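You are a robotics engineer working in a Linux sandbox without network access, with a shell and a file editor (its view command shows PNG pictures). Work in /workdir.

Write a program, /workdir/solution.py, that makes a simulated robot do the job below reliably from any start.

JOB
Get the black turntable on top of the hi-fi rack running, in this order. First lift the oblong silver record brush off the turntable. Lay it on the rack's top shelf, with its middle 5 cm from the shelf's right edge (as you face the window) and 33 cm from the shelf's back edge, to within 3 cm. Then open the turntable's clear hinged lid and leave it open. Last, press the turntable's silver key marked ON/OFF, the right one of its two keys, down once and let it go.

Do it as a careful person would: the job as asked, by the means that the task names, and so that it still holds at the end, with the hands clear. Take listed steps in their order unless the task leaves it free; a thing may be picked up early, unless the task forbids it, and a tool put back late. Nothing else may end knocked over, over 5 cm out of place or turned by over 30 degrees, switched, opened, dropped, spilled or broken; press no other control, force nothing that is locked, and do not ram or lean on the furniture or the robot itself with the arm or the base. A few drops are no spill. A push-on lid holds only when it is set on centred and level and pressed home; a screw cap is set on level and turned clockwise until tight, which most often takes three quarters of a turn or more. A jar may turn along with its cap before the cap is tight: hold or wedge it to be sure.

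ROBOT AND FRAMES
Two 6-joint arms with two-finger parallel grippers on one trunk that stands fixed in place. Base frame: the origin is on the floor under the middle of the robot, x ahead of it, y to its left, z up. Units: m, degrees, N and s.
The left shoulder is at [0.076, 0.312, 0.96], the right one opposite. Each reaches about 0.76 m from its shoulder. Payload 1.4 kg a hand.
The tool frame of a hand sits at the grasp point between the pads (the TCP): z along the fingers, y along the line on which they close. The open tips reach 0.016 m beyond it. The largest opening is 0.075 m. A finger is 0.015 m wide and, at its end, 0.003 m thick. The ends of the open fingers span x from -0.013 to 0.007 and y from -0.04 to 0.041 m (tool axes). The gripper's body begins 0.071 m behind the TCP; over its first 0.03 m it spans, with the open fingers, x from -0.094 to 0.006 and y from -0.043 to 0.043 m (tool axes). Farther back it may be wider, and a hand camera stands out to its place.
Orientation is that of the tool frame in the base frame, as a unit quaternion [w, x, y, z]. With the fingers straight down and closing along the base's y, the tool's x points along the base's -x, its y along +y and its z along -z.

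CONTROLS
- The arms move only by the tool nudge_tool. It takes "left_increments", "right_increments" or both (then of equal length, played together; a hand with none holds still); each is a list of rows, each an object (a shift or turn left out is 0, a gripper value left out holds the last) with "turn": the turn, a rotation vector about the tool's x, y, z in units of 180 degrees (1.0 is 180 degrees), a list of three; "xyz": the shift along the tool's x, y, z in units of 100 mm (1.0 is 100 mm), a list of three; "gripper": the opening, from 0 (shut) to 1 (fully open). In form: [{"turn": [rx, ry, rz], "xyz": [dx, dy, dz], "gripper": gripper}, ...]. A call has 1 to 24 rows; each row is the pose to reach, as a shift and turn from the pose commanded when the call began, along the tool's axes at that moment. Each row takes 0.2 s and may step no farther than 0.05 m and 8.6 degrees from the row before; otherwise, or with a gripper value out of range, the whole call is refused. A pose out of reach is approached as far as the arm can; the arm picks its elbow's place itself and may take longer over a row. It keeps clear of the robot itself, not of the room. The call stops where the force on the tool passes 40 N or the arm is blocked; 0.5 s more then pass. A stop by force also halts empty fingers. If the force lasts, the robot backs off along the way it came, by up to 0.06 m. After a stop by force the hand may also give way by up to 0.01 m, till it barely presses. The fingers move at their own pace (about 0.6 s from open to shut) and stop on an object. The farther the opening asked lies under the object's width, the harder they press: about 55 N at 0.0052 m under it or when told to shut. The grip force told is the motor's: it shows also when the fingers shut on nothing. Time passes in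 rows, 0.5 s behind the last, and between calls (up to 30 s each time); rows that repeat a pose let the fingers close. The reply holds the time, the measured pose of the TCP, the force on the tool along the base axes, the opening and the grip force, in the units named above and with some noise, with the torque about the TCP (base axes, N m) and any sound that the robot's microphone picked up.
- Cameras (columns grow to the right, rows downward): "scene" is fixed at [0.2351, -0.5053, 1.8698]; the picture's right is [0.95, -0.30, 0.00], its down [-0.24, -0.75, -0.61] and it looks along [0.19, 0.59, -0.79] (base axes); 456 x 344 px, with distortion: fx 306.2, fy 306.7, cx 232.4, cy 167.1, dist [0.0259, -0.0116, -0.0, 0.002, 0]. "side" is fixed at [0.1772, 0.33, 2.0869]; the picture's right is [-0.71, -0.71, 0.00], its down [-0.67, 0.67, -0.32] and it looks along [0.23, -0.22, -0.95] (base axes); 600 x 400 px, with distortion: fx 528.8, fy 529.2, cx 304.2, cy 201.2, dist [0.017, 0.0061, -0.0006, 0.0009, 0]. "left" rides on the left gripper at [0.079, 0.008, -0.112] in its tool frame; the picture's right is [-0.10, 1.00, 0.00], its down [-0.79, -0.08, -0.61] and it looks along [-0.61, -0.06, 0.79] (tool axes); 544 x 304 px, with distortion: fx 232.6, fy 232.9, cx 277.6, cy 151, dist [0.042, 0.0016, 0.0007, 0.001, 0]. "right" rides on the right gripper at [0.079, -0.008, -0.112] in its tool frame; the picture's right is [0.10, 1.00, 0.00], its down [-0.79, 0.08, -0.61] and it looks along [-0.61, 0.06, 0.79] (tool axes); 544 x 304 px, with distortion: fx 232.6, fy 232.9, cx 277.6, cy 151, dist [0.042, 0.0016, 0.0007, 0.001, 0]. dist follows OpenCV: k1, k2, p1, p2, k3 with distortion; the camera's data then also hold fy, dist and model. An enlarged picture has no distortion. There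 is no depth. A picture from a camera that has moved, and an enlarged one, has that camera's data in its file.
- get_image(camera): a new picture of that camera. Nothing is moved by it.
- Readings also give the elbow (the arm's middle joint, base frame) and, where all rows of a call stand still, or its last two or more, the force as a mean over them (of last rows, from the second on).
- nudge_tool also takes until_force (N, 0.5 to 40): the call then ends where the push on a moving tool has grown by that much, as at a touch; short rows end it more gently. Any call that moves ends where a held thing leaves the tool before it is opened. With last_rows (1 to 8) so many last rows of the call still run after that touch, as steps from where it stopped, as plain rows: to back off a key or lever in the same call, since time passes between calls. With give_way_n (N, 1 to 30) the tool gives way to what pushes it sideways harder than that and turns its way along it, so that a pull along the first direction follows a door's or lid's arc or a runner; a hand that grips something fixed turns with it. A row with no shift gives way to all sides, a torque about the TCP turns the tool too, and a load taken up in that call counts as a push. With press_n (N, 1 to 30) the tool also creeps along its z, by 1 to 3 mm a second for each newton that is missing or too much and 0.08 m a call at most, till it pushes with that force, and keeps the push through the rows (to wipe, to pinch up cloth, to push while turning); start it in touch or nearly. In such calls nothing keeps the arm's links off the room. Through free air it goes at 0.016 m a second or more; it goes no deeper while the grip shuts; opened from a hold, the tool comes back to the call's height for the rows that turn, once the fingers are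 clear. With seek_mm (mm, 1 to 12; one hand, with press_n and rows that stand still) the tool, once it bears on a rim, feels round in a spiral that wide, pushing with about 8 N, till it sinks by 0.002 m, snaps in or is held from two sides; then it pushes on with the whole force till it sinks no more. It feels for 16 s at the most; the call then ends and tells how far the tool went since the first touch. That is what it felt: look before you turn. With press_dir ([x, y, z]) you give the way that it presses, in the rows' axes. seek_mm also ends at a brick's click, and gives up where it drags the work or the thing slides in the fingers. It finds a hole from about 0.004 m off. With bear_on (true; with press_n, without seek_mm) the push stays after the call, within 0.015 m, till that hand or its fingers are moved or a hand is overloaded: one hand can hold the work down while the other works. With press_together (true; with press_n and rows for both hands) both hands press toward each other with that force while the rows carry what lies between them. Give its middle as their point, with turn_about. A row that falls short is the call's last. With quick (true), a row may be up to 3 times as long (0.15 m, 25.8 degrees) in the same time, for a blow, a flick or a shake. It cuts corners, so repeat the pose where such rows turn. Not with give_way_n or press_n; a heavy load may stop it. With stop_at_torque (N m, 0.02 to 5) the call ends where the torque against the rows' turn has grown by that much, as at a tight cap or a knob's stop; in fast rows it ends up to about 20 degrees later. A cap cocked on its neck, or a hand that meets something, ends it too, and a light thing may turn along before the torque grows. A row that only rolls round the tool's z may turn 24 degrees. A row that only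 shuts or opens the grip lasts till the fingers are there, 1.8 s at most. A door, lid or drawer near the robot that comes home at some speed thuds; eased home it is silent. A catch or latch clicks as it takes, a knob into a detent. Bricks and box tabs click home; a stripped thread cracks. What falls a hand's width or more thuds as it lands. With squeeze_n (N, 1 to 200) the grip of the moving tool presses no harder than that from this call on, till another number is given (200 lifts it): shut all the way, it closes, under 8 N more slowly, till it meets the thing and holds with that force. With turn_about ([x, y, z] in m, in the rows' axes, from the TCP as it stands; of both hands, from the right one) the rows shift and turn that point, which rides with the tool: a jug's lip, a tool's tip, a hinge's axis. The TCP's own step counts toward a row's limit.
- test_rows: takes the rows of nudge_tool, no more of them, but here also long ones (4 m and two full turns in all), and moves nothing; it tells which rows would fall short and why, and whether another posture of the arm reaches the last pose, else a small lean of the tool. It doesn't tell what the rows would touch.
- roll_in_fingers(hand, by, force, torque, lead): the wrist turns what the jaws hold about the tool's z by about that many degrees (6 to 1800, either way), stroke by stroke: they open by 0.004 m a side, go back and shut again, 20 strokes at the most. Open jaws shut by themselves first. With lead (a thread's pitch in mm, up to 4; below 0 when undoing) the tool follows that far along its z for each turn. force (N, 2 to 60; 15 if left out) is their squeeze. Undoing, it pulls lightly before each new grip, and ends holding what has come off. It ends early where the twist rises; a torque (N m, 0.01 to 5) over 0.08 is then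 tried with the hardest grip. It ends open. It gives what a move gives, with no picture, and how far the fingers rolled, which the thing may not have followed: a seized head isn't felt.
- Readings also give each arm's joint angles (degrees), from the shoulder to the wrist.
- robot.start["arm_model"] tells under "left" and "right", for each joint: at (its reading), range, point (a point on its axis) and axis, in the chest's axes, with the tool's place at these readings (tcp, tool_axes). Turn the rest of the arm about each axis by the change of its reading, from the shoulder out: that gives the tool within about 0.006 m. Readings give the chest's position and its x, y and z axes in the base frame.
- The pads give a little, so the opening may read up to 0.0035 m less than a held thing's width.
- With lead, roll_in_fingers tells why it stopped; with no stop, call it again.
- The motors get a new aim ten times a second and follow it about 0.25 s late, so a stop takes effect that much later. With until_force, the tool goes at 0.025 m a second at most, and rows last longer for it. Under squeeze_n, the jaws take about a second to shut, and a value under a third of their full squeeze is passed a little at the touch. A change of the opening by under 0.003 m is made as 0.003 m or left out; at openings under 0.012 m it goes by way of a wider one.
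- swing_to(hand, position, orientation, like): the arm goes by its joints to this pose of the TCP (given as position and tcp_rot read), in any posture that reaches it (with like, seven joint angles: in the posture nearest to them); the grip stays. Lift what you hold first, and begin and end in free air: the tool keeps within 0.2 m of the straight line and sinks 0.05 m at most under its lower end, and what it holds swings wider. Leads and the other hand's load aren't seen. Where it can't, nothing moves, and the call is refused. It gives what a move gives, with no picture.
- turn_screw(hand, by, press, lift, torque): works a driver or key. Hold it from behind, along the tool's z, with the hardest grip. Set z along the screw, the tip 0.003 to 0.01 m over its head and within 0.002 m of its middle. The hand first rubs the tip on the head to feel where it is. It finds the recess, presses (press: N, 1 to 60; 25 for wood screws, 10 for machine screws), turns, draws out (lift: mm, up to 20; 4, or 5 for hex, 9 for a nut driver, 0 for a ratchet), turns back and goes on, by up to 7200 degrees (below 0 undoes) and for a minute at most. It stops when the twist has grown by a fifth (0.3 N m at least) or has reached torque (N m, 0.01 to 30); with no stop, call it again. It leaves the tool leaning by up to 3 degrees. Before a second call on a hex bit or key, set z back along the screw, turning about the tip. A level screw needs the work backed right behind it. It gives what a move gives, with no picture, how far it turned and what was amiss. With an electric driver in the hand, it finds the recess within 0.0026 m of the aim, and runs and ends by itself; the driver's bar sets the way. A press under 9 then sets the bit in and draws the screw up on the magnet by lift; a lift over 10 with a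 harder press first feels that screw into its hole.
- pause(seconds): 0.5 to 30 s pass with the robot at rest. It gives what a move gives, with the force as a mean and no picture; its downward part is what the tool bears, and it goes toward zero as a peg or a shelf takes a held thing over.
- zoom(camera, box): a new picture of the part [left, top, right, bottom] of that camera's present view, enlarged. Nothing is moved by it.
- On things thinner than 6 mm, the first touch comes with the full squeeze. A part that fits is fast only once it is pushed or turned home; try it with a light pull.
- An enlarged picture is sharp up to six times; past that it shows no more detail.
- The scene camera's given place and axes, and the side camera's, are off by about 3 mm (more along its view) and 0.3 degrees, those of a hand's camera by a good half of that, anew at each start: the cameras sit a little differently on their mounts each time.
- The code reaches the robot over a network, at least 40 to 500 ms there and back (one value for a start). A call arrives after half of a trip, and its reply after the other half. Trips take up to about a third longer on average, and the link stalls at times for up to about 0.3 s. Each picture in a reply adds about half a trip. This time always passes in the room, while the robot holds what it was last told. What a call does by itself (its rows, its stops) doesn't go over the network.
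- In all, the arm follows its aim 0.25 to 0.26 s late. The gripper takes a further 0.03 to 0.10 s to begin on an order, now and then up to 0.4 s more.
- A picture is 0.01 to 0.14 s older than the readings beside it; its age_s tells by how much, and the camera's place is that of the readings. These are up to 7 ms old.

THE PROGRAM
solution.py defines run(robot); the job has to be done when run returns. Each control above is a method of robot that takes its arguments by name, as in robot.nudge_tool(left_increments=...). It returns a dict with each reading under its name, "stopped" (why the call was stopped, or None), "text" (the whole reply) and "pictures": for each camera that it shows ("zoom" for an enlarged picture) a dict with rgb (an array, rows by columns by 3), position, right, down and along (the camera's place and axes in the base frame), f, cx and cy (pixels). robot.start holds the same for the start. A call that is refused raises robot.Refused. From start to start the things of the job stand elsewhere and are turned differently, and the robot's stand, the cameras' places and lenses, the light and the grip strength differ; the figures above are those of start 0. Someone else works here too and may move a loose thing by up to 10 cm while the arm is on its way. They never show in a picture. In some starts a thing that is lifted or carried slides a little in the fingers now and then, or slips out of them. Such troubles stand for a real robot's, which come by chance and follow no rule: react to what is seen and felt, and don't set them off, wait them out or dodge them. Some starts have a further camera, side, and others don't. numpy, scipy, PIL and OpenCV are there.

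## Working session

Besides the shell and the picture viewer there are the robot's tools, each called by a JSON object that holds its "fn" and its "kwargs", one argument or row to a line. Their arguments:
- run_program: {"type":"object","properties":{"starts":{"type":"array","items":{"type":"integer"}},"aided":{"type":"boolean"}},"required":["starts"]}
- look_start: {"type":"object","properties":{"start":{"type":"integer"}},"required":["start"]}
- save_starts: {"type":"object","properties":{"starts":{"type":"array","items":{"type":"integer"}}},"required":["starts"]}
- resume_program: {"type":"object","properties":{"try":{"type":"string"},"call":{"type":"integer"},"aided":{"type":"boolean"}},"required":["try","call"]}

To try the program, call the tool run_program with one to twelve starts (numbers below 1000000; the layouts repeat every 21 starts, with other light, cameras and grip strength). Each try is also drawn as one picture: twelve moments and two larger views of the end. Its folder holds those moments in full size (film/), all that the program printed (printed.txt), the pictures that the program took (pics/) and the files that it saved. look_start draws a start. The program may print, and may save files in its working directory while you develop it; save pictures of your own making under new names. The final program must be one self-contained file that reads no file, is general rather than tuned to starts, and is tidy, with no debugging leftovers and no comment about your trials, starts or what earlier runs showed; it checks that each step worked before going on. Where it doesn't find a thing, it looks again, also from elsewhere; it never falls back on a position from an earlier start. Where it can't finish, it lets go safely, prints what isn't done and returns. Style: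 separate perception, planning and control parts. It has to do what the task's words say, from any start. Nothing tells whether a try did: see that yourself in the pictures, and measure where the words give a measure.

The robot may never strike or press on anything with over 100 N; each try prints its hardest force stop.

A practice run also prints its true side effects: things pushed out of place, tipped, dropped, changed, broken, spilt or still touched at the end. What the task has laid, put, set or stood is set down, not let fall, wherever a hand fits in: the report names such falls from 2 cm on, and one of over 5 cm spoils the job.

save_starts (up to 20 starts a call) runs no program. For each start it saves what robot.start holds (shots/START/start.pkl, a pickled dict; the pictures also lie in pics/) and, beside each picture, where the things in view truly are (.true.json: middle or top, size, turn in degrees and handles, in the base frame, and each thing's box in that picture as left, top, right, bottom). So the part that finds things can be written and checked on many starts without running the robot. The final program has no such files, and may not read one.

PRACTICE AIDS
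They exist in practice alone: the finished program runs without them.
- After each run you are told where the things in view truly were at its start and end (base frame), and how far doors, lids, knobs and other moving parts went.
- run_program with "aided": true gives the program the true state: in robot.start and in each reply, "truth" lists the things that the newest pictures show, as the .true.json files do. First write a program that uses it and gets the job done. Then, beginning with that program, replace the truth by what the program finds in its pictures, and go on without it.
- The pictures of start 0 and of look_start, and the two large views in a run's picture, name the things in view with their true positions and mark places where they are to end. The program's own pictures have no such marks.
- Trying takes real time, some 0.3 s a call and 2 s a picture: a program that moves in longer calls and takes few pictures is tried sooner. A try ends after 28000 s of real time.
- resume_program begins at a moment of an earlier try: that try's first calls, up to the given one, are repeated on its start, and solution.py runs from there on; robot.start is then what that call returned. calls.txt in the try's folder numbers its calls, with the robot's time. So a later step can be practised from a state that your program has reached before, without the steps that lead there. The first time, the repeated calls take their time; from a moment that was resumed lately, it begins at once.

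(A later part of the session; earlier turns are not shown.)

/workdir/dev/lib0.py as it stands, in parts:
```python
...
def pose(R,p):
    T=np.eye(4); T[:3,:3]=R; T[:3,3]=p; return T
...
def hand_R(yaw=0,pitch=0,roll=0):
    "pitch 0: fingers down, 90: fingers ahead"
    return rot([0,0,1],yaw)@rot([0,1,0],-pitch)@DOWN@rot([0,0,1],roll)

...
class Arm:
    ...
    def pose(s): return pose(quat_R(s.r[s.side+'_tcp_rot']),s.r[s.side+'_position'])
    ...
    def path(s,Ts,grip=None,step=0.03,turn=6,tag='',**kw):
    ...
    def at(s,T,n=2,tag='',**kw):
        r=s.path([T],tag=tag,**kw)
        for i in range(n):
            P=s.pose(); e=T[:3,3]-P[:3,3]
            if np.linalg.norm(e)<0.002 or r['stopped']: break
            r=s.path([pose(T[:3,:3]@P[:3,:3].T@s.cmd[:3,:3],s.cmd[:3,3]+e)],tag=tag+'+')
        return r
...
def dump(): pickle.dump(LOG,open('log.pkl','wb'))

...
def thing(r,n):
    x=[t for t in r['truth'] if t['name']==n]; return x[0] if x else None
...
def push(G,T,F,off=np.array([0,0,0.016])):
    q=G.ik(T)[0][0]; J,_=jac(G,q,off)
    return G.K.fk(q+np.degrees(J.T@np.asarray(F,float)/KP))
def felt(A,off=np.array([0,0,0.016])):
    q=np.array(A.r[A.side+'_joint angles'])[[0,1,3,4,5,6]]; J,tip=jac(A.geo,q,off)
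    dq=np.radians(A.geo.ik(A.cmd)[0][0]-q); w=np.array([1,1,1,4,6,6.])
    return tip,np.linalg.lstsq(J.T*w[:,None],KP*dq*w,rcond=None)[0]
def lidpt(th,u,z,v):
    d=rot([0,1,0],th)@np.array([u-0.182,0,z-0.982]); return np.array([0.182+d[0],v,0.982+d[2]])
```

```bash
cd /workdir; ls; ls dev runs; cat dev/lib0.py
```

```text
dev
pics
runs
shots
solution.py
start0
v
dev:
common.py
e1.py
e2.py
e3.py
forces.py
lib0.py
model0.py
show.py

runs:
003_start0
003_start5
004_start0
005_start0
006_start0
007_start0
008_start0
009_start0
import numpy as np, pickle, cv2, time
from scipy.spatial.transform import Rotation as Rot

def unit(v):
    v=np.asarray(v,float); return v/np.linalg.norm(v)
def rot(axis,deg): return Rot.from_rotvec(unit(axis)*np.radians(deg)).as_matrix()
def pose(R,p):
    T=np.eye(4); T[:3,:3]=R; T[:3,3]=p; return T
def quat_R(q): return Rot.from_quat([q[1],q[2],q[3],q[0]]).as_matrix()
def R_quat(R):
    q=Rot.from_matrix(R).as_quat(); return [float(q[3]),float(q[0]),float(q[1]),float(q[2])]
DOWN=np.diag([-1.,1,-1])
def hand_R(yaw=0,pitch=0,roll=0):
    "pitch 0: fingers down, 90: fingers ahead"
    return rot([0,0,1],yaw)@rot([0,1,0],-pitch)@DOWN@rot([0,0,1],roll)

class Kin:
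    def __init__(s,start,side):
        m=start['arm_model'][side]; c=np.array(start['chest position'])
        s.m=m; s.c=c
        s.idx=[0,1,3,4,5,6]
        s.at=np.array(m['at'])[s.idx]; s.rng=np.array(m['range'])[s.idx]
        s.pt=np.array(m['point'])[s.idx]+c; s.ax=np.array([unit(a) for a in np.array(m['axis'])[s.idx]])
        u,_,vt=np.linalg.svd(np.array(m['tool_axes']).T)
        s.T0=pose(u@vt,np.array(m['tcp'])+c)
    def chain(s,q):
        T=np.eye(4); pts=[];axs=[]
        for i in range(6):
            pts.append(T[:3,:3]@s.pt[i]+T[:3,3]); axs.append(T[:3,:3]@s.ax[i])
            R=rot(s.ax[i],q[i]-s.at[i]); T=T@pose(R,s.pt[i]-R@s.pt[i])
        return T@s.T0,np.array(pts),np.array(axs)
    def fk(s,q): return s.chain(q)[0]
    def ik(s,T,q):
        q=np.array(q,float)
        for _ in range(60):
            C,p,a=s.chain(q)
            e=np.r_[T[:3,3]-C[:3,3],0.2*Rot.from_matrix(T[:3,:3]@C[:3,:3].T).as_rotvec()]
            if np.linalg.norm(e)<1e-4: break
            J=np.vstack([np.cross(a,C[:3,3]-p).T,0.2*a.T])
            d=np.degrees(np.linalg.solve(J.T@J+1e-5*np.eye(6),J.T@e))
            q=np.clip(q+d*min(1,20/np.abs(d).max()),s.rng[:,0],s.rng[:,1])
        return q,np.linalg.norm(e)

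LOG=[]; START=[None]; QUIET=[True]
class Arm:
    def __init__(s,robot,side):
        s.robot=robot; s.side=side; s.r=robot.start; s.cmd=s.pose(); s.geo=Geo(START[0] or robot.start,side)
    def pose(s): return pose(quat_R(s.r[s.side+'_tcp_rot']),s.r[s.side+'_position'])
    def note(s,r,tag):
        s.r=r; k=s.side
        LOG.append((tag,k,s.cmd.copy(),{a:b for a,b in r.items() if a not in('pictures',)}))
        P=s.pose()
        lid=[t['now'] for t in r.get('truth',[]) if t['name']=='turntable lid']
        if QUIET[0]:
            tip,F=felt(s); print(tag,'tip',np.round(tip*1000,1),'F',np.round(F,1),'read',r[k+'_wrist_force'],'pitch',round(np.degrees(np.arccos(-P[2,2]))),lid,(r['stopped'] or '')[:70],{a:b for a,b in r.items() if not any(w in a for w in ('left_','right_','chest','truth','pictures','text','stop','time_s','joints allow'))} or ''); return
        print(tag,'t',r['time_s'],'pos',r[k+'_position'],'cmd-pos',np.round((s.cmd-P)[:3,3]*1000,1),np.round(np.degrees(Rot.from_matrix(s.cmd[:3,:3]@P[:3,:3].T).as_rotvec()),1),'F',r[k+'_wrist_force'],'op',r[k+'_opening'],'stop',r['stopped'],lid,{a:b for a,b in r.items() if not any(w in a for w in ('left_','right_','chest','truth','pictures','text','stopped','time_s','joints allow'))})
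    def path(s,Ts,grip=None,step=0.03,turn=6,tag='',**kw):
        seq=[];A=s.cmd
        for B in Ts:
            rv=Rot.from_matrix(A[:3,:3].T@B[:3,:3]).as_rotvec()
            n=int(max(1,np.ceil(np.linalg.norm(B[:3,3]-A[:3,3])/step),np.ceil(np.degrees(np.linalg.norm(rv))/turn)))
            for i in range(1,n+1):
                seq.append(pose(A[:3,:3]@Rot.from_rotvec(rv*i/n).as_matrix(),A[:3,3]+(B[:3,3]-A[:3,3])*i/n))
            A=B
        q,m,sl=s.geo.ik(seq)
        if m.min()<0.5 or sl.min()<0.0005: print('  !! IK',tag,round(m.min(),1),round(sl.min(),4))
        while seq:
            part,seq=seq[:24],seq[24:]
            inv=np.linalg.inv(s.cmd); rows=[]
            for T in part:
                D=inv@T
                row={'xyz':(D[:3,3]*10).tolist(),'turn':(Rot.from_matrix(D[:3,:3]).as_rotvec()/np.pi).tolist()}
                if grip is not None: row['gripper']=grip
                rows.append(row)
            r=s.robot.nudge_tool(**{s.side+'_increments':rows},**kw)
            s.cmd=part[-1]; s.note(r,tag)
            if r['stopped']:
                s.cmd=s.pose(); break
        return r
    def go(s,R,p,**kw): return s.path([pose(R,p)],**kw)
    def at(s,T,n=2,tag='',**kw):
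        r=s.path([T],tag=tag,**kw)
        for i in range(n):
            P=s.pose(); e=T[:3,3]-P[:3,3]
            if np.linalg.norm(e)<0.002 or r['stopped']: break
            r=s.path([pose(T[:3,:3]@P[:3,:3].T@s.cmd[:3,:3],s.cmd[:3,3]+e)],tag=tag+'+')
        return r
    def swing(s,R,p,tag='swing'):
        r=s.robot.swing_to(hand=s.side,position=[float(x) for x in p],orientation=R_quat(R))
        s.cmd=pose(R,p); s.note(r,tag); return r
def proj(p,P):
    d=np.array(P)-p['position']; z=d@p['along']
    return np.array([p['cx']+p['f']*(d@p['right'])/z,p['cy']+p['f']*(d@p['down'])/z]),z
def zoom_at(robot,cam,P,r):
    p=robot.start['pictures'][cam]; H,W=p['rgb'].shape[:2]
    c,z=proj(p,P); w=p['f']*r/z; h=w*H/W
    box=[int(max(0,c[0]-w)),int(max(0,c[1]-h)),int(min(W,c[0]+w)),int(min(H,c[1]+h))]
    return robot.zoom(camera=cam,box=box)
def dump(): pickle.dump(LOG,open('log.pkl','wb'))

class Geo:
    def __init__(s,start,side):
        K=Kin(start,side); T,p,a=K.chain([0,0,0,0,90,0])
        s.K=K; s.base=p[0]; s.sign=np.sign(a[0][2]); s.rng=K.rng
        s.sh=np.array([p[1][0]-p[0][0],p[1][2]]); s.l1=p[2][2]-p[1][2]
        f=p[3]-p[2]; s.l2=np.hypot(f[0],f[2]); s.bend=np.arctan2(f[0],f[2]); s.l3=p[4][2]-p[3][2]
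        s.off=T[:3,3]-np.array([p[3][0],p[3][1],p[4][2]])
    def ik(s,T):
        T=np.asarray(T).reshape(-1,4,4); R=T[:,:3,:3]
        W=T[:,:3,3]-R@s.off; d=W[:,:2]-s.base[:2]; a=np.arctan2(d[:,1],d[:,0])
        e=(Rot.from_euler('z',-a[:,None])*Rot.from_matrix(R)).as_euler('YXZ')
        phi=(e[:,0]+np.pi/2)%(2*np.pi)-np.pi/2
        r=np.hypot(*d.T)-s.l3*np.sin(phi)-s.sh[0]; h=W[:,2]-s.l3*np.cos(phi)-s.sh[1]
        D=np.hypot(r,h)
        el=np.arccos(np.clip((D*D-s.l1**2-s.l2**2)/(2*s.l1*s.l2),-1,1))
        q2=np.arctan2(r,h)-np.arctan2(s.l2*np.sin(el),s.l1+s.l2*np.cos(el)); q4=el-s.bend
        q=np.degrees(np.stack([s.sign*a,q2,q4,phi-q2-q4,np.pi/2+s.sign*e[:,1],s.sign*e[:,2]],1))
        margin=np.minimum(q-s.rng[:,0],s.rng[:,1]-q).min(1)
        return q,margin,s.l1+s.l2-D
def deck_from_truth(tr):
    l=[t for t in tr if t['name']=='turntable lid'][0]; a=unit(l['axis']); u=np.array([a[1],-a[0],0])
    M=np.eye(4); M[:3,0]=u; M[:3,1]=a; M[:2,3]=(np.array(l['pivot'])-0.182*u+0.05*a)[:2]; return M
def thing(r,n):
    x=[t for t in r['truth'] if t['name']==n]; return x[0] if x else None
KP=np.array([80,80,80,10,10,10.])
def jac(G,q,off):
    T,p,a=G.K.chain(q); tip=T[:3,3]+T[:3,:3]@off
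    return np.cross(a,tip-p).T,tip
def push(G,T,F,off=np.array([0,0,0.016])):
    q=G.ik(T)[0][0]; J,_=jac(G,q,off)
    return G.K.fk(q+np.degrees(J.T@np.asarray(F,float)/KP))
def felt(A,off=np.array([0,0,0.016])):
    q=np.array(A.r[A.side+'_joint angles'])[[0,1,3,4,5,6]]; J,tip=jac(A.geo,q,off)
    dq=np.radians(A.geo.ik(A.cmd)[0][0]-q); w=np.array([1,1,1,4,6,6.])
    return tip,np.linalg.lstsq(J.T*w[:,None],KP*dq*w,rcond=None)[0]
def lidpt(th,u,z,v):
    d=rot([0,1,0],th)@np.array([u-0.182,0,z-0.982]); return np.array([0.182+d[0],v,0.982+d[2]])
```

```bash
cd /workdir; cat dev/common.py; cat dev/e2.py; cat dev/e3.py; cat dev/show.py; cat dev/forces.py
```

```text
import pickle, json, glob, os, numpy as np, cv2
def load(s): return pickle.load(open(f'/workdir/shots/{s}/start.pkl','rb'))
def truth(s):
    T={}
    for f in sorted(glob.glob(f'/workdir/shots/{s}/pics/*.true.json')):
        for t in json.load(open(f))['things']:
            T.setdefault(t['name'],t)
    return T
def save(p,rgb): cv2.imwrite(p,cv2.cvtColor(np.ascontiguousarray(rgb),cv2.COLOR_RGB2BGR))
def grid(ims,n):
    h=max(i.shape[0] for i in ims); w=max(i.shape[1] for i in ims)
    out=np.zeros((h*((len(ims)+n-1)//n),w*n,3),np.uint8)
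    for k,i in enumerate(ims):
        if i.ndim==2: i=np.dstack([i]*3)
        out[k//n*h:k//n*h+i.shape[0],k%n*w:k%n*w+i.shape[1]]=i
    return out
def lab(im,t):
    im=np.ascontiguousarray(im).copy(); cv2.putText(im,str(t),(4,16),0,0.55,(0,255,0),2); return im
def pic_file(f):
    p=json.load(open(f[:-4]+'.json')); p={k:(np.array(v) if isinstance(v,list) else v) for k,v in p.items()}
    p['rgb']=cv2.imread(f)[:,:,::-1].copy(); return p
def deck_T(T):
    l=T['turntable lid']; a=np.array(l['axis']); a=a/np.linalg.norm(a); u=np.array([a[1],-a[0],0])
    M=np.eye(4); M[:3,0]=u; M[:3,1]=a; M[:2,3]=(np.array(l['pivot'])-0.182*u+0.05*a)[:2]; return M
def project(p,P):
    d=np.asarray(P)-p['position']; z=d@p['along']; x=d@p['right']/z; y=d@p['down']/z
    if 'dist' in p:
        k1,k2,p1,p2,k3=p['dist']; r=x*x+y*y; g=1+k1*r+k2*r*r+k3*r**3
        x,y=x*g+2*p1*x*y+p2*(r+2*x*x),y*g+p1*(r+2*y*y)+2*p2*x*y
    return np.stack([p['cx']+p['f']*x,p['cy']+p.get('fy',p['f'])*y],-1)
def rectify(p,M,z,u0,u1,v0,v1,res):
    U,V=np.meshgrid(np.arange(u1,u0,-res),np.arange(v1,v0,-res),indexing='ij')
    P=np.stack([U,V,np.full_like(U,z)],-1)@M[:3,:3].T+M[:3,3]
    q=project(p,P).astype(np.float32)
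    return cv2.remap(p['rgb'],q[...,0],q[...,1],cv2.INTER_LINEAR)
def ticks(im,u0,u1,v0,v1,res,step=0.05):
    im=im.copy()
    for u in np.arange(np.ceil(u0/step)*step,u1,step):
        r=int(round((u1-u)/res)); cv2.line(im,(0,r),(12,r),(0,255,0),1); cv2.putText(im,'%.0f'%(u*1000),(14,r+4),0,0.4,(0,255,0),1)
        for v in np.arange(np.ceil(v0/step)*step,v1,step): im[min(r,im.shape[0]-1),min(int(round((v1-v)/res)),im.shape[1]-1)]=(0,255,0)
    for v in np.arange(np.ceil(v0/step)*step,v1,step):
        c=int(round((v1-v)/res)); cv2.line(im,(c,0),(c,10),(0,255,0),1); cv2.putText(im,'%.0f'%(v*1000),(c-12,22),0,0.4,(0,255,0),1)
    return im
def gam(im,g=0.6): return (255*(im/255.)**g).astype(np.uint8)
def run(robot):
    L=Arm(robot,'left'); M=deck_from_truth(robot.start['truth']); Mi=np.linalg.inv(M)
    b=(Mi@np.r_[thing(robot.start,'carbon record brush')['centre'],1])[:3]
    D=lambda p,x,yaw=0: M@pose(hand_R(yaw,p),x)
    def tr(tag):
        r=robot.get_image(camera='scene'); t=thing(r,'carbon record brush')
        if t: print('   ',tag,'brush-tcp',np.round((t['centre']-L.pose()[:3,3])*1000),t['yaw'],t['tilt']); return (Mi@np.r_[t['centre'],1])[:3]
    P=46
    L.path([pose(hand_R(0,P),[0.30,0.40,1.13])],tag='up')
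    L.at(D(P,[b[0]-0.08,b[1],1.12]),n=0,tag='look'); b=tr('look')
    L.at(D(P,[b[0]-0.025,b[1],1.11]),n=0,tag='hover')
    L.at(D(P,[b[0]-0.025,b[1],1.07]),tag='down'); tr('down')
    L.path([L.cmd]*4,grip=0,tag='grip',squeeze_n=30); tr('grip'); robot.get_image(camera='left')
    L.at(D(P,[b[0]-0.03,b[1],1.10]),n=0,tag='lift'); tr('lift')
    L.at(D(P+6,[-0.165,-0.355,1.10]),n=0,tag='over'); tr('over')
    L.at(D(P,[-0.145,-0.355,0.935]),n=0,tag='low'); tr('low'); robot.get_image(camera='left')
    for i in range(7):
        T=L.cmd.copy(); T[2,3]-=0.006
        r=L.path([T],step=0.003,tag='touch')
    tr('touch')
    L.path([L.cmd]*4,grip=0.6,tag='open'); tr('open')
    L.path([D(P,[-0.16,-0.355,0.98]),D(P+6,[-0.19,-0.355,1.10])],tag='away')
    L.path([D(70,[-0.26,-0.08,1.10])],tag='away',grip=0); tr('away')
    L.at(D(75,[-0.25,-0.08,1.02]),tag='front')
    dump()
M=pose(np.eye(3),[0.59,0.304,0])
def run(robot):
    L=Arm(robot,'left')
    def tip(p,x,yaw=0):
        R=hand_R(yaw,p); return M@pose(R,np.array(x)-R@[0,0,0.016])
    v=-0.12; th=0
    for rel in (75,80,85,95,105,115,125):
        p=rel-th
        L.path([tip(p,lidpt(th,-0.24,0.995,v))],step=0.02,tag='back')
        T=tip(p,lidpt(th,-0.22,0.995,v)); L.swing(T[:3,:3],T[:3,3],tag='rel %d'%rel)
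        L.path([tip(p,lidpt(th,-0.21,0.995,v))],step=0.003,tag='  in',press_n=8)
        L.path([tip(p+8,lidpt(th+7,-0.21,0.995,v))],step=0.004,tag='  up',press_n=8)
        th=thing(L.r,'turntable lid')['now']
        L.cmd=L.pose(); L.path([L.cmd@pose(np.eye(3),[0.02,0,-0.04])],tag='  off',step=0.01)
        th=thing(L.r,'turntable lid')['now']
    dump()
import sys,glob,cv2
sys.path.insert(0,'/workdir/dev')
from common import *
d=sys.argv[1]; pat=sys.argv[2] if len(sys.argv)>2 else ''; n=int(sys.argv[3]) if len(sys.argv)>3 else 3
import re
fs=[f for f in sorted(glob.glob(f'/workdir/runs/{d}/pics/*.png')) if re.search(pat,os.path.basename(f))]
print([os.path.basename(f) for f in fs])
save('/workdir/v/show.png',grid([lab(cv2.imread(f)[:,:,::-1],os.path.basename(f)[:-4]) for f in fs],n))
import sys
from common import *
from lib0 import *
np.set_printoptions(precision=1,suppress=True,linewidth=170)
d='/workdir/runs/'+sys.argv[1]+'/'
L=pickle.load(open(d+'log.pkl','rb'));S=load(0)
K=np.array([80,80,80,10,10,10.])
for tag,k,cmd,r in L:
    G=Geo(S,k)
    q=np.array(r[k+'_joint angles'])[[0,1,3,4,5,6]]
    T,p,a=G.K.chain(q); tip=T[:3,3]+0.016*T[:3,2]; J=np.vstack([np.cross(a,tip-p).T,a.T])
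    dq=G.ik(cmd)[0][0]-q
    tau=-J.T@np.r_[r[k+'_wrist_force'],r[k+'_torque']]
    F=np.linalg.lstsq(J[:3].T,K*np.radians(dq),rcond=None)[0]
    print(tag,'q',q,'dq',dq,'tau',tau,'F',F,'tip',tip*1000)
```

View /workdir/start0/pics/000_scene.png

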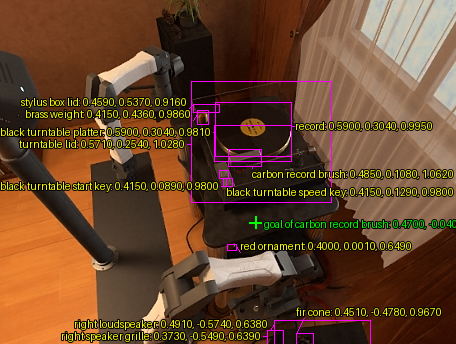

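```bash
cd /workdir; ls runs/006_start0 runs/006_start0/film runs/009_start0; cat runs/006_start0/calls.txt; cat shots/0/pics/*scene*.true.json | head -c 5000; nproc; free -g
```

```text
runs/006_start0:
calls.txt
film
film.png
log.pkl
pics
printed.txt
solution.py

runs/006_start0/film:
00_0s.png
01_5s.png
02_9s.png
03_13s.png
04_16s.png
05_19s.png
06_27s.png
07_33s.png
08_33s.png
09_36s.png
10_42s.png
11_45s.png

runs/009_start0:
calls.txt
film
film.png
printed.txt
solution.py
1 2.3 s nudge_tool
2 5.4 s nudge_tool
3 5.8 s get_image
4 7.4 s nudge_tool
5 8.7 s nudge_tool
6 9.1 s get_image
7 13.0 s nudge_tool
8 13.3 s get_image
9 13.9 s get_image
10 15.4 s nudge_tool
11 15.8 s get_image
12 18.4 s nudge_tool
13 18.8 s get_image
14 21.1 s nudge_tool
15 21.5 s get_image
16 22.1 s get_image
17 23.7 s nudge_tool
18 25.2 s nudge_tool
19 26.8 s nudge_tool
20 28.3 s nudge_tool
21 29.7 s nudge_tool
22 31.2 s nudge_tool
23 32.8 s nudge_tool
24 33.2 s get_image
25 35.3 s nudge_tool
26 35.7 s get_image
27 38.4 s nudge_tool
28 41.3 s nudge_tool
29 41.8 s get_image
30 43.4 s nudge_tool
31 44.5 s nudge_tool
{"time_s": 0.0, "things": [{"name": "carbon record brush", "centre": [0.485, 0.108, 1.062], "size": [0.11, 0.028, 0.036], "yaw": 0.0, "tilt": 0, "foot_top_z": [1.044, 1.08], "box": [228, 149, 261, 166]}, {"name": "turntable lid", "centre": [0.571, 0.254, 1.028], "handles": [[0.385, 0.254, 1.034]], "moves": "turns", "axis": [0.0, 1.0, 0.0], "pivot": [0.772, 0.254, 0.982], "now": -0.0, "shut_open": [0.0, 75.0], "box": [191, 81, 331, 202]}, {"name": "black turntable start key", "centre": [0.415, 0.089, 0.98], "handles": [[0.415, 0.089, 0.982]], "moves": "slides", "axis": [0.0, 0.0, -1.0], "now": -0.0, "shut_open": [0.0, 0.002], "box": [223, 178, 232, 186]}, {"name": "brass weight", "centre":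 [0.415, 0.436, 0.986], "size": [0.043, 0.043, 0.04], "yaw": -90.0, "tilt": 0, "foot_top_z": [0.966, 1.006], "box": [197, 110, 208, 124]}, {"name": "fir cone", "centre": [0.451, -0.478, 0.967], "size": [0.115, 0.047, 0.047], "yaw": -96.0, "tilt": 0, "foot_top_z": [0.944, 0.991], "box": [296, 333, 313, 346]}, {"name": "stylus box lid", "centre": [0.459, 0.537, 0.916], "handles": [[0.398, 0.537, 0.916]], "moves": "turns", "axis": [0.0, 1.0, 0.0], "pivot": [0.52, 0.537, 0.912], "now": -0.0, "shut_open": [0.0, 105.0], "box": [193, 104, 219, 112]}, {"name": "stylus box", "centre": [0.46, 0.537, 0.899], "size": [0.074, 0.12, 0.026], "yaw": -90.0, "tilt": 0, "foot_top_z": [0.886, 0.912]}, {"name": "fir cone", "centre": [0.399, -0.605, 0.965], "size": [0.14, 0.042, 0.042], "yaw": 76.0, "tilt": 0, "foot_top_z": [0.944, 0.986]}, {"name": "right speaker grille", "centre": [0.373, -0.549, 0.639], "size": [0.322, 0.606, 0.015], "yaw": -102.0, "tilt": 90, "foot_top_z": [0.336, 0.942], "box": [267, 330, 283, 346]}, {"name": "black turntable speed key", "centre": [0.415, 0.129, 0.98], "handles": [[0.415, 0.129, 0.982]], "moves": "slides", "axis": [0.0, 0.0, -1.0], "now": -0.0, "shut_open": [0.0, 0.002], "box": [219, 170, 228, 178]}, {"name": "red ornament", "centre": [0.4, 0.001, 0.649], "size": [0.04, 0.04, 0.043], "yaw": -90.0, "tilt": 0, "foot_top_z": [0.628, 0.671], "box": [227, 244, 236, 250]}, {"name": "right loudspeaker", "centre": [0.491, -0.574, 0.638], "size": [0.324, 0.612, 0.225], "yaw": -102.0, "tilt": 90, "foot_top_z": [0.332, 0.944], "box": [274, 320, 370, 347]}, {"name": "record", "centre": [0.59, 0.304, 0.995], "size": [0.302, 0.302, 0.002], "yaw": -90.0, "tilt": 0, "foot_top_z": [0.994, 0.996], "box": [215, 102, 291, 156]}, {"name": "black turntable platter", "centre":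 [0.59, 0.304, 0.981], "moves": "turns", "axis": [0.0, 0.0, -1.0], "pivot": [0.59, 0.304, 0.969], "now": -0.0, "shut_open": [0.0, 360.0], "box": [214, 125, 291, 161]}, {"name": "disc player power key", "centre": [0.398, 0.435, 0.675], "handles": [[0.396, 0.435, 0.675]], "moves": "slides", "axis": [1.0, 0.0, 0.0], "now": -0.0, "shut_open": [0.0, 0.002]}, {"name": "disc player next key", "centre": [0.398, 0.066, 0.701], "handles": [[0.396, 0.066, 0.701]], "moves": "slides", "axis": [1.0, 0.0, 0.0], "now": -0.0, "shut_open": [0.0, 0.002]}]}2
               total        used        free      shared  buff/cache   available
Mem:               3           0           3           0           0           3
Swap:              0           0           0
```

```bash
cd /workdir; cat > dev/e4.py <<'EOF'
M=pose(np.eye(3),[0.59,0.304,0]); Mi=np.linalg.inv(M)
TIP=np.array([0,0,0.016])
def run(robot):
    L=Arm(robot,'left')
    def tip(p,x,yaw=0,off=TIP):
        R=hand_R(yaw,p); return M@pose(R,np.array(x)-R@off)
    def where(off=TIP):
        P=Mi@L.pose(); return P[:3,3]+P[:3,:3]@off
    def polar(x): return np.hypot(x[0]-0.182,x[2]-0.982),np.degrees(np.arctan2(x[2]-0.982,0.182-x[0]))
    def cart(r,a,v): return np.array([0.182-r*np.cos(np.radians(a)),v,0.982+r*np.sin(np.radians(a))])
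    def dirs(a):
        a=np.radians(a); return M[:3,:3]@[np.cos(a),0,-np.sin(a)],M[:3,:3]@[np.sin(a),0,np.cos(a)]
    v=-0.06; P=90
    L.at(tip(P,[-0.24,v,0.997]),tag='front',n=1)
    L.path([tip(P,[-0.212,v,0.997])],step=0.006,tag='near')
    N=18; Ft=0
    for i in range(4):
        x=where(); r,a=polar(x); rad,tan=dirs(a)
        L.path([push(L.geo,tip(P,cart(r,2.2,v)),N*rad)],step=0.004,tag='in')
    for i in range(14):
        x=where(); r,a=polar(x); rad,tan=dirs(a)
        if a>20: break
        Ft=np.clip(felt(L)[1]@tan,0,15)
        L.path([push(L.geo,tip(P,cart(r,a+2,v)),N*rad+Ft*tan)],step=0.005,tag='up r%.0f a%.1f'%(r*1000,a))
    x=where(); r,a=polar(x); rad,tan=dirs(a)
    L.path([tip(P,cart(r,a,v)),tip(P,cart(r+0.03,a,v))],step=0.01,tag='off')
    th=thing(L.r,'turntable lid')['now']
    robot.get_image(camera='scene'); robot.get_image(camera='left')
    off=np.array([-0.042,0,-0.019])
    e=lidpt(th,-0.205,0.967,v)
    L.path([tip(P,e+[-0.07,0,-0.02],off=off),tip(P,e+[0,0,-0.02],off=off)],step=0.02,tag='under')
    robot.get_image(camera='scene'); robot.get_image(camera='left')
    Ft=0
    for t in np.arange(th,60,4):
        rad,tan=dirs(t)
        Ft=np.clip(felt(L,off)[1]@tan,0,15)
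        L.path([push(L.geo,tip(P,lidpt(t,-0.205,0.967,v),off=off),Ft*tan,off)],step=0.01,tag='edge %.1f'%t)
    robot.get_image(camera='scene'); robot.get_image(camera='left')
    x=where()
    L.path([tip(P,x),tip(P,x+[-0.03,0,-0.04]),tip(P,[x[0],v,1.17])],step=0.02,tag='out')
    th=thing(L.r,'turntable lid')['now']
    for t in np.arange(th-3,76,3):
        rad,tan=dirs(t)
        Ft=np.clip(felt(L)[1]@tan,0,20)
        L.path([push(L.geo,tip(P,lidpt(t,-0.01,1.041,v)),Ft*tan)],step=0.01,tag='plate %.1f'%t)
    L.path([tip(P,[-0.1,v,1.17])],tag='back')
    robot.get_image(camera='scene'); robot.get_image(camera='left')
    dump()
EOF
cat dev/lib0.py dev/model0.py dev/e4.py > solution.py
```

```text
(no output)
```

{"fn": "resume_program", "kwargs": {
  "try": "006_start0",
  "call": 31,
  "aided": true
}}

```text
start 0: the program ran to its end; ended at 119 s after 51 calls; force stops 0; side effects: none; picture: runs/010_start0/film.png
truly, at the start (base frame, m): carbon record brush middle [0.485, 0.108, 1.062], turned 0.0 degrees; turntable lid middle [0.571, 0.254, 1.028], turned to -0.0 degrees (shut 0.0, open 75.0); black turntable start key middle [0.415, 0.089, 0.98], slid to -0.0 (shut 0.0, open 0.002); brass weight middle [0.415, 0.436, 0.986], turned -90.0 degrees; fir cone middle [0.451, -0.478, 0.967], turned -96.0 degrees; stylus box lid middle [0.459, 0.537, 0.916], turned to -0.0 degrees (shut 0.0, open 105.0); stylus box middle [0.46, 0.537, 0.899], turned -90.0 degrees; fir cone middle [0.399, -0.605, 0.965], turned 76.0 degrees; right speaker grille middle [0.373, -0.549, 0.639], turned -102.0 degrees; black turntable speed key middle [0.415, 0.129, 0.98], slid to -0.0 (shut 0.0, open 0.002); red ornament middle [0.4, 0.001, 0.649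], turned -90.0 degrees; right loudspeaker middle [0.491, -0.574, 0.638], turned -102.0 degrees; record middle [0.59, 0.304, 0.995], turned -90.0 degrees; black turntable platter middle [0.59, 0.304, 0.981], turned to -0.0 degrees (shut 0.0, open 360.0); disc player power key middle [0.398, 0.435, 0.675], slid to -0.0 (shut 0.0, open 0.002); disc player next key middle [0.398, 0.066, 0.701], slid to -0.0 (shut 0.0, open 0.002)
truly, at the end (base frame, m): carbon record brush middle [0.486, -0.052, 0.904], turned -9.0 degrees; turntable lid middle [0.765, 0.254, 1.188], turned to 75.0 degrees (shut 0.0, open 75.0); black turntable start key middle [0.415, 0.089, 0.98], slid to -0.0 (shut 0.0, open 0.002); fir cone middle [0.451, -0.478, 0.967], turned -96.0 degrees; record middle [0.59, 0.304, 0.995], turned -90.0 degrees; black turntable platter middle [0.59, 0.304, 0.981], turned to -0.0 degrees (shut 0.0, open 360.0); black turntable speed key middle [0.415, 0.129, 0.98], slid to -0.0 (shut 0.0, open 0.002); black turntable middle [0.577, 0.254, 0.952], turned -90.0 degrees; brass weight middle [0.415, 0.436, 0.986], turned -90.0 degrees; black turntable arm tube middle [0.686, 0.104, 1.022], turned to -0.1 degrees (shut 0.0, open 14.0); black turntable cue lever middle [0.632, 0.074, 0.985], turned to -0.0 degrees (shut 0.0, open 50.0); black turntable tonearm middle [0.693, 0.104, 1.016], turned to 0.0 degrees (shut 0.0, open 51.0); fir cone middle [0.399, -0.605, 0.965], turned 76.0 degrees; right speaker grille middle [0.373, -0.549, 0.639], turned -102.0 degrees; right loudspeaker middle [0.491, -0.574, 0.638], turned -102.0 degrees; red ornament middle [0.4, 0.001, 0.649], turned -90.0 degrees
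truly, parts that move: turntable lid turns from 0 (shut) to 75 (open) degrees: -0 at the start, -0 to 75 on the way, 75 at the end; black turntable start key slides from 0 (shut) to 2 (open) mm: -0 at the start, -0 to -0 on the way, -0 at the end; stylus box lid turns from 0 (shut) to 105 (open) degrees: -0 at the start, -0 to -0 on the way, -0 at the end; black turntable speed key slides from 0 (shut) to 2 (open) mm: -0 at the start, -0 to -0 on the way, -0 at the end; black turntable platter turns from 0 (shut) to 360 (open) degrees: -0 at the start, -0 to -0 on the way, -0 at the end; disc player power key slides from 0 (shut) to 2 (open) mm: -0 at the start, -0 to -0 on the way, -0 at the end; disc player next key slides from 0 (shut) to 2 (open) mm: -0 at the start, -0 to -0 on the way, -0 at the end; black turntable cue lever turns from 0 (shut) to 50 (open) degrees: -0 at the start, -0 to -0 on the way, -0 at the end
ead [-14.1, -0.4, -5.7] pitch 96 [13.4]  
up r394 a17.0 tip [ 400.9  246.1 1100.9] F [14.1 -0.6 -0.1] read [-16.1, 0.3, -3.3] pitch 89 [14.7]  
up r390 a17.7 tip [ 403.   246.  1104.5] F [21.6 -0.7 -1.6] read [-25.9, -0.5, 2.0] pitch 89 [15.4]  
off tip [ 377.   244.7 1115.9] F [-5.5 -0.   0.1] read [1.8, 1.5, 0.7] pitch 90 [15.4]  
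under tip [ 428.8  245.6 1001.6] F [-0.3 -0.2  0.3] read [-3.0, -1.4, -2.7] pitch 89 [15.4]  
edge 15.4 tip [ 431.4  245.6 1026.4] F [-5.5 -0.2  0.9] read [1.9, -0.9, -3.3] pitch 90 [15.4]  
edge 19.4 tip [ 431.9  246.4 1029.5] F [ 1.9 -0.5  1.2] read [-6.9, 0.1, -7.9] pitch 87 [15.5]  
edge 23.4 tip [ 445.   245.6 1071.5] F [ 0.2 -0.4  3.1] read [-5.0, -1.6, -7.3] pitch 89 [21.6]  
edge 27.4 tip [ 456.3  245.3 1100. ] F [ 0.3 -0.2  3.2] read [-3.6, -0.2, -7.4] pitch 90 [25.9]  
edge 31.4 tip [ 469.8  245.7 1127.4] F [-0.9 -0.   2.8] read [-4.8, -0.2, -6.7] pitch 91 [30.4]  
edge 35.4 tip [ 482.5  245.8 1149.3] F [ 0.9 -0.1  1.8] read [-7.7, -0.3, -4.8] pitch 90 [34.2]  
edge 39.4 tip [ 498.3  245.3 1173. ] F [ 1.  -0.2  1.7] read [-8.3, -0.5, -7.6] pitch 91 [38.4]  
edge 43.4 tip [ 515.8  245.4 1195.1] F [ 0.9 -0.5  1.5] read [-6.4, 0.4, -6.1] pitch 90 [42.5]  
edge 47.4 tip [ 532.6  245.2 1214.5] F [ 2.5 -0.4  1.2] read [-7.8, 0.5, -7.7] pitch 90 [46.4]  
edge 51.4 tip [ 553.   245.5 1234.2] F [ 2.7 -0.5  1.5] read [-3.2, -0.2, -1.1] pitch 90 [50.6]  
edge 55.4 tip [ 574.7  246.1 1252.2] F [ 2.3 -0.3  1.2] read [-9.5, 1.0, -7.2] pitch 91 [54.7]  
edge 59.4 tip [ 597.2  245.8 1267. ] F [ 2.2 -0.6  1. ] read [-8.8, -0.3, -7.7] pitch 91 [58.9]  
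out tip [ 596.1  245.4 1171.7] F [ 1.5 -0.4 -0.1] read [-1.7, -0.3, 3.0] pitch 90 [58.9]  
plate 55.9 tip [ 711.5  246.1 1185.2] F [ 1.8 -0.4 -0.3] read [-9.6, 1.2, -4.8] pitch 92 [59.0]  
plate 58.9 tip [ 719.4  246.3 1189.3] F [ 4.6 -0.3 -0.1] read [-7.3, 0.3, -1.3] pitch 92 [60.5]  
plate 61.9 tip [ 731.1  245.5 1193.2] F [ 5.5 -0.4  1.1] read [-13.9, 1.0, -6.1] pitch 92 [63.8]  
plate 64.9 tip [ 743.1  246.2 1194.9] F [ 4.7 -0.3  1.5] read [-2.9, -0.5, 0.7] pitch 92 [67.1]  
plate 67.9 tip [ 752.7  246.6 1195.2] F [ 4.9 -0.2  1. ] read [-14.1, 1.3, -6.3] pitch 92 [69.6]  
plate 70.9 tip [ 764.1  246.3 1196. ] F [ 3.9 -0.2  0.7] read [-13.5, 0.2, -6.1] pitch 92 [72.7]  
  !! IK plate 73.9 12.5 0.0
plate 73.9 tip [ 770.3  245.7 1217.6] F [ 3.8 -0.2 -1.4] read [-8.6, -0.3, -0.2] pitch 95 [74.8]  
back tip [ 494.3  245.8 1170.3] F [-5.6  0.   0.2] read [4.1, -0.5, 1.8] pitch 90 [75.0]
```

```bash
cd /workdir; head -24 runs/010_start0/printed.txt
python dev/show.py 010_start0 '' 4
```

```text
  !! IK front 0.1 0.3714
front tip [351.2 244.3 997.1] F [-10.3   0.2   1.8] read [-1.8, -3.0, 4.3] pitch 90 [-0.0]  
  !! IK near 0.5 0.4196
near tip [376.8 246.9 988.6] F [-1.9  0.1  0.8] read [-4.5, 0.0, 0.7] pitch 89 [-0.0]  
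in tip [ 382.6  245.2 1006.6] F [-0.6 -0.2  1.5] read [-5.0, 2.2, 2.3] pitch 92 [-0.0]  
in tip [ 384.   245.5 1003.9] F [14.3 -0.6 -1.2] read [-22.2, 0.2, 0.8] pitch 91 [-0.0]  
in tip [ 384.6  245.9 1003. ] F [18.9 -0.7 -1.7] read [-25.3, 0.2, 2.6] pitch 91 [-0.0]  
in tip [ 384.3  246.1 1002.6] F [21.3 -0.7 -2. ] read [-27.3, -1.9, 4.0] pitch 91 [-0.0]  
up r388 a3.1 tip [ 383.8  246.1 1006.6] F [17.5 -0.4 -1. ] read [-21.6, 0.9, -5.6] pitch 89 [-0.0]  
up r389 a3.6 tip [ 383.7  246.5 1006.7] F [12.2 -0.3  0.2] read [-16.9, -1.2, -3.9] pitch 88 [-0.0]  
up r389 a3.6 tip [ 383.8  246.1 1007.1] F [10.7 -0.2  1.3] read [-17.2, -1.5, 0.3] pitch 88 [-0.0]  
up r389 a3.7 tip [ 383.9  246.1 1007.6] F [11.9 -0.2  2.2] read [-17.6, 0.1, -3.4] pitch 88 [0.0]  
up r389 a3.7 tip [ 384.   246.5 1007.8] F [11.1 -0.1  3.5] read [-15.8, -2.1, -7.7] pitch 88 [0.0]  
up r389 a3.8 tip [ 384.1  246.1 1008.8] F [12.1  0.1  4.5] read [-19.3, -1.9, -0.5] pitch 88 [0.2]  
up r389 a4.0 tip [ 384.8  246.4 1015.5] F [14.4  0.   4.7] read [-20.3, 0.9, -6.7] pitch 89 [1.0]  
up r389 a4.9 tip [ 385.2  246.5 1021.2] F [16.5 -0.1  4.6] read [-18.9, 1.2, -8.1] pitch 90 [2.0]  
up r389 a5.8 tip [ 385.8  246.3 1027.3] F [17.1 -0.1  4.6] read [-20.7, 0.5, -7.5] pitch 90 [2.8]  
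up r389 a6.6 tip [ 386.5  246.  1034.7] F [18.9 -0.2  4.4] read [-23.7, -1.1, -7.3] pitch 90 [3.9]  
up r389 a7.7 tip [ 388.3  246.6 1054.5] F [21.7 -0.3  3.6] read [-22.0, -2.1, -5.1] pitch 92 [6.9]  
up r391 a10.6 tip [ 395.6  247.  1097.4] F [ 8.4 -0.1  2.5] read [-14.1, -0.4, -5.7] pitch 96 [13.4]  
up r394 a17.0 tip [ 400.9  246.1 1100.9] F [14.1 -0.6 -0.1] read [-16.1, 0.3, -3.3] pitch 89 [14.7]  
up r390 a17.7 tip [ 403.   246.  1104.5] F [21.6 -0.7 -1.6] read [-25.9, -0.5, 2.0] pitch 89 [15.4]  
off tip [ 377.   244.7 1115.9] F [-5.5 -0.   0.1] read [1.8, 1.5, 0.7] pitch 90 [15.4]  
under tip [ 428.8  245.6 1001.6] F [-0.3 -0.2  0.3] read [-3.0, -1.4, -2.7] pitch 89 [15.4]  
['067_scene.png', '068_left.png', '070_scene.png', '071_left.png', '087_scene.png', '088_left.png', '100_scene.png', '101_left.png']
```

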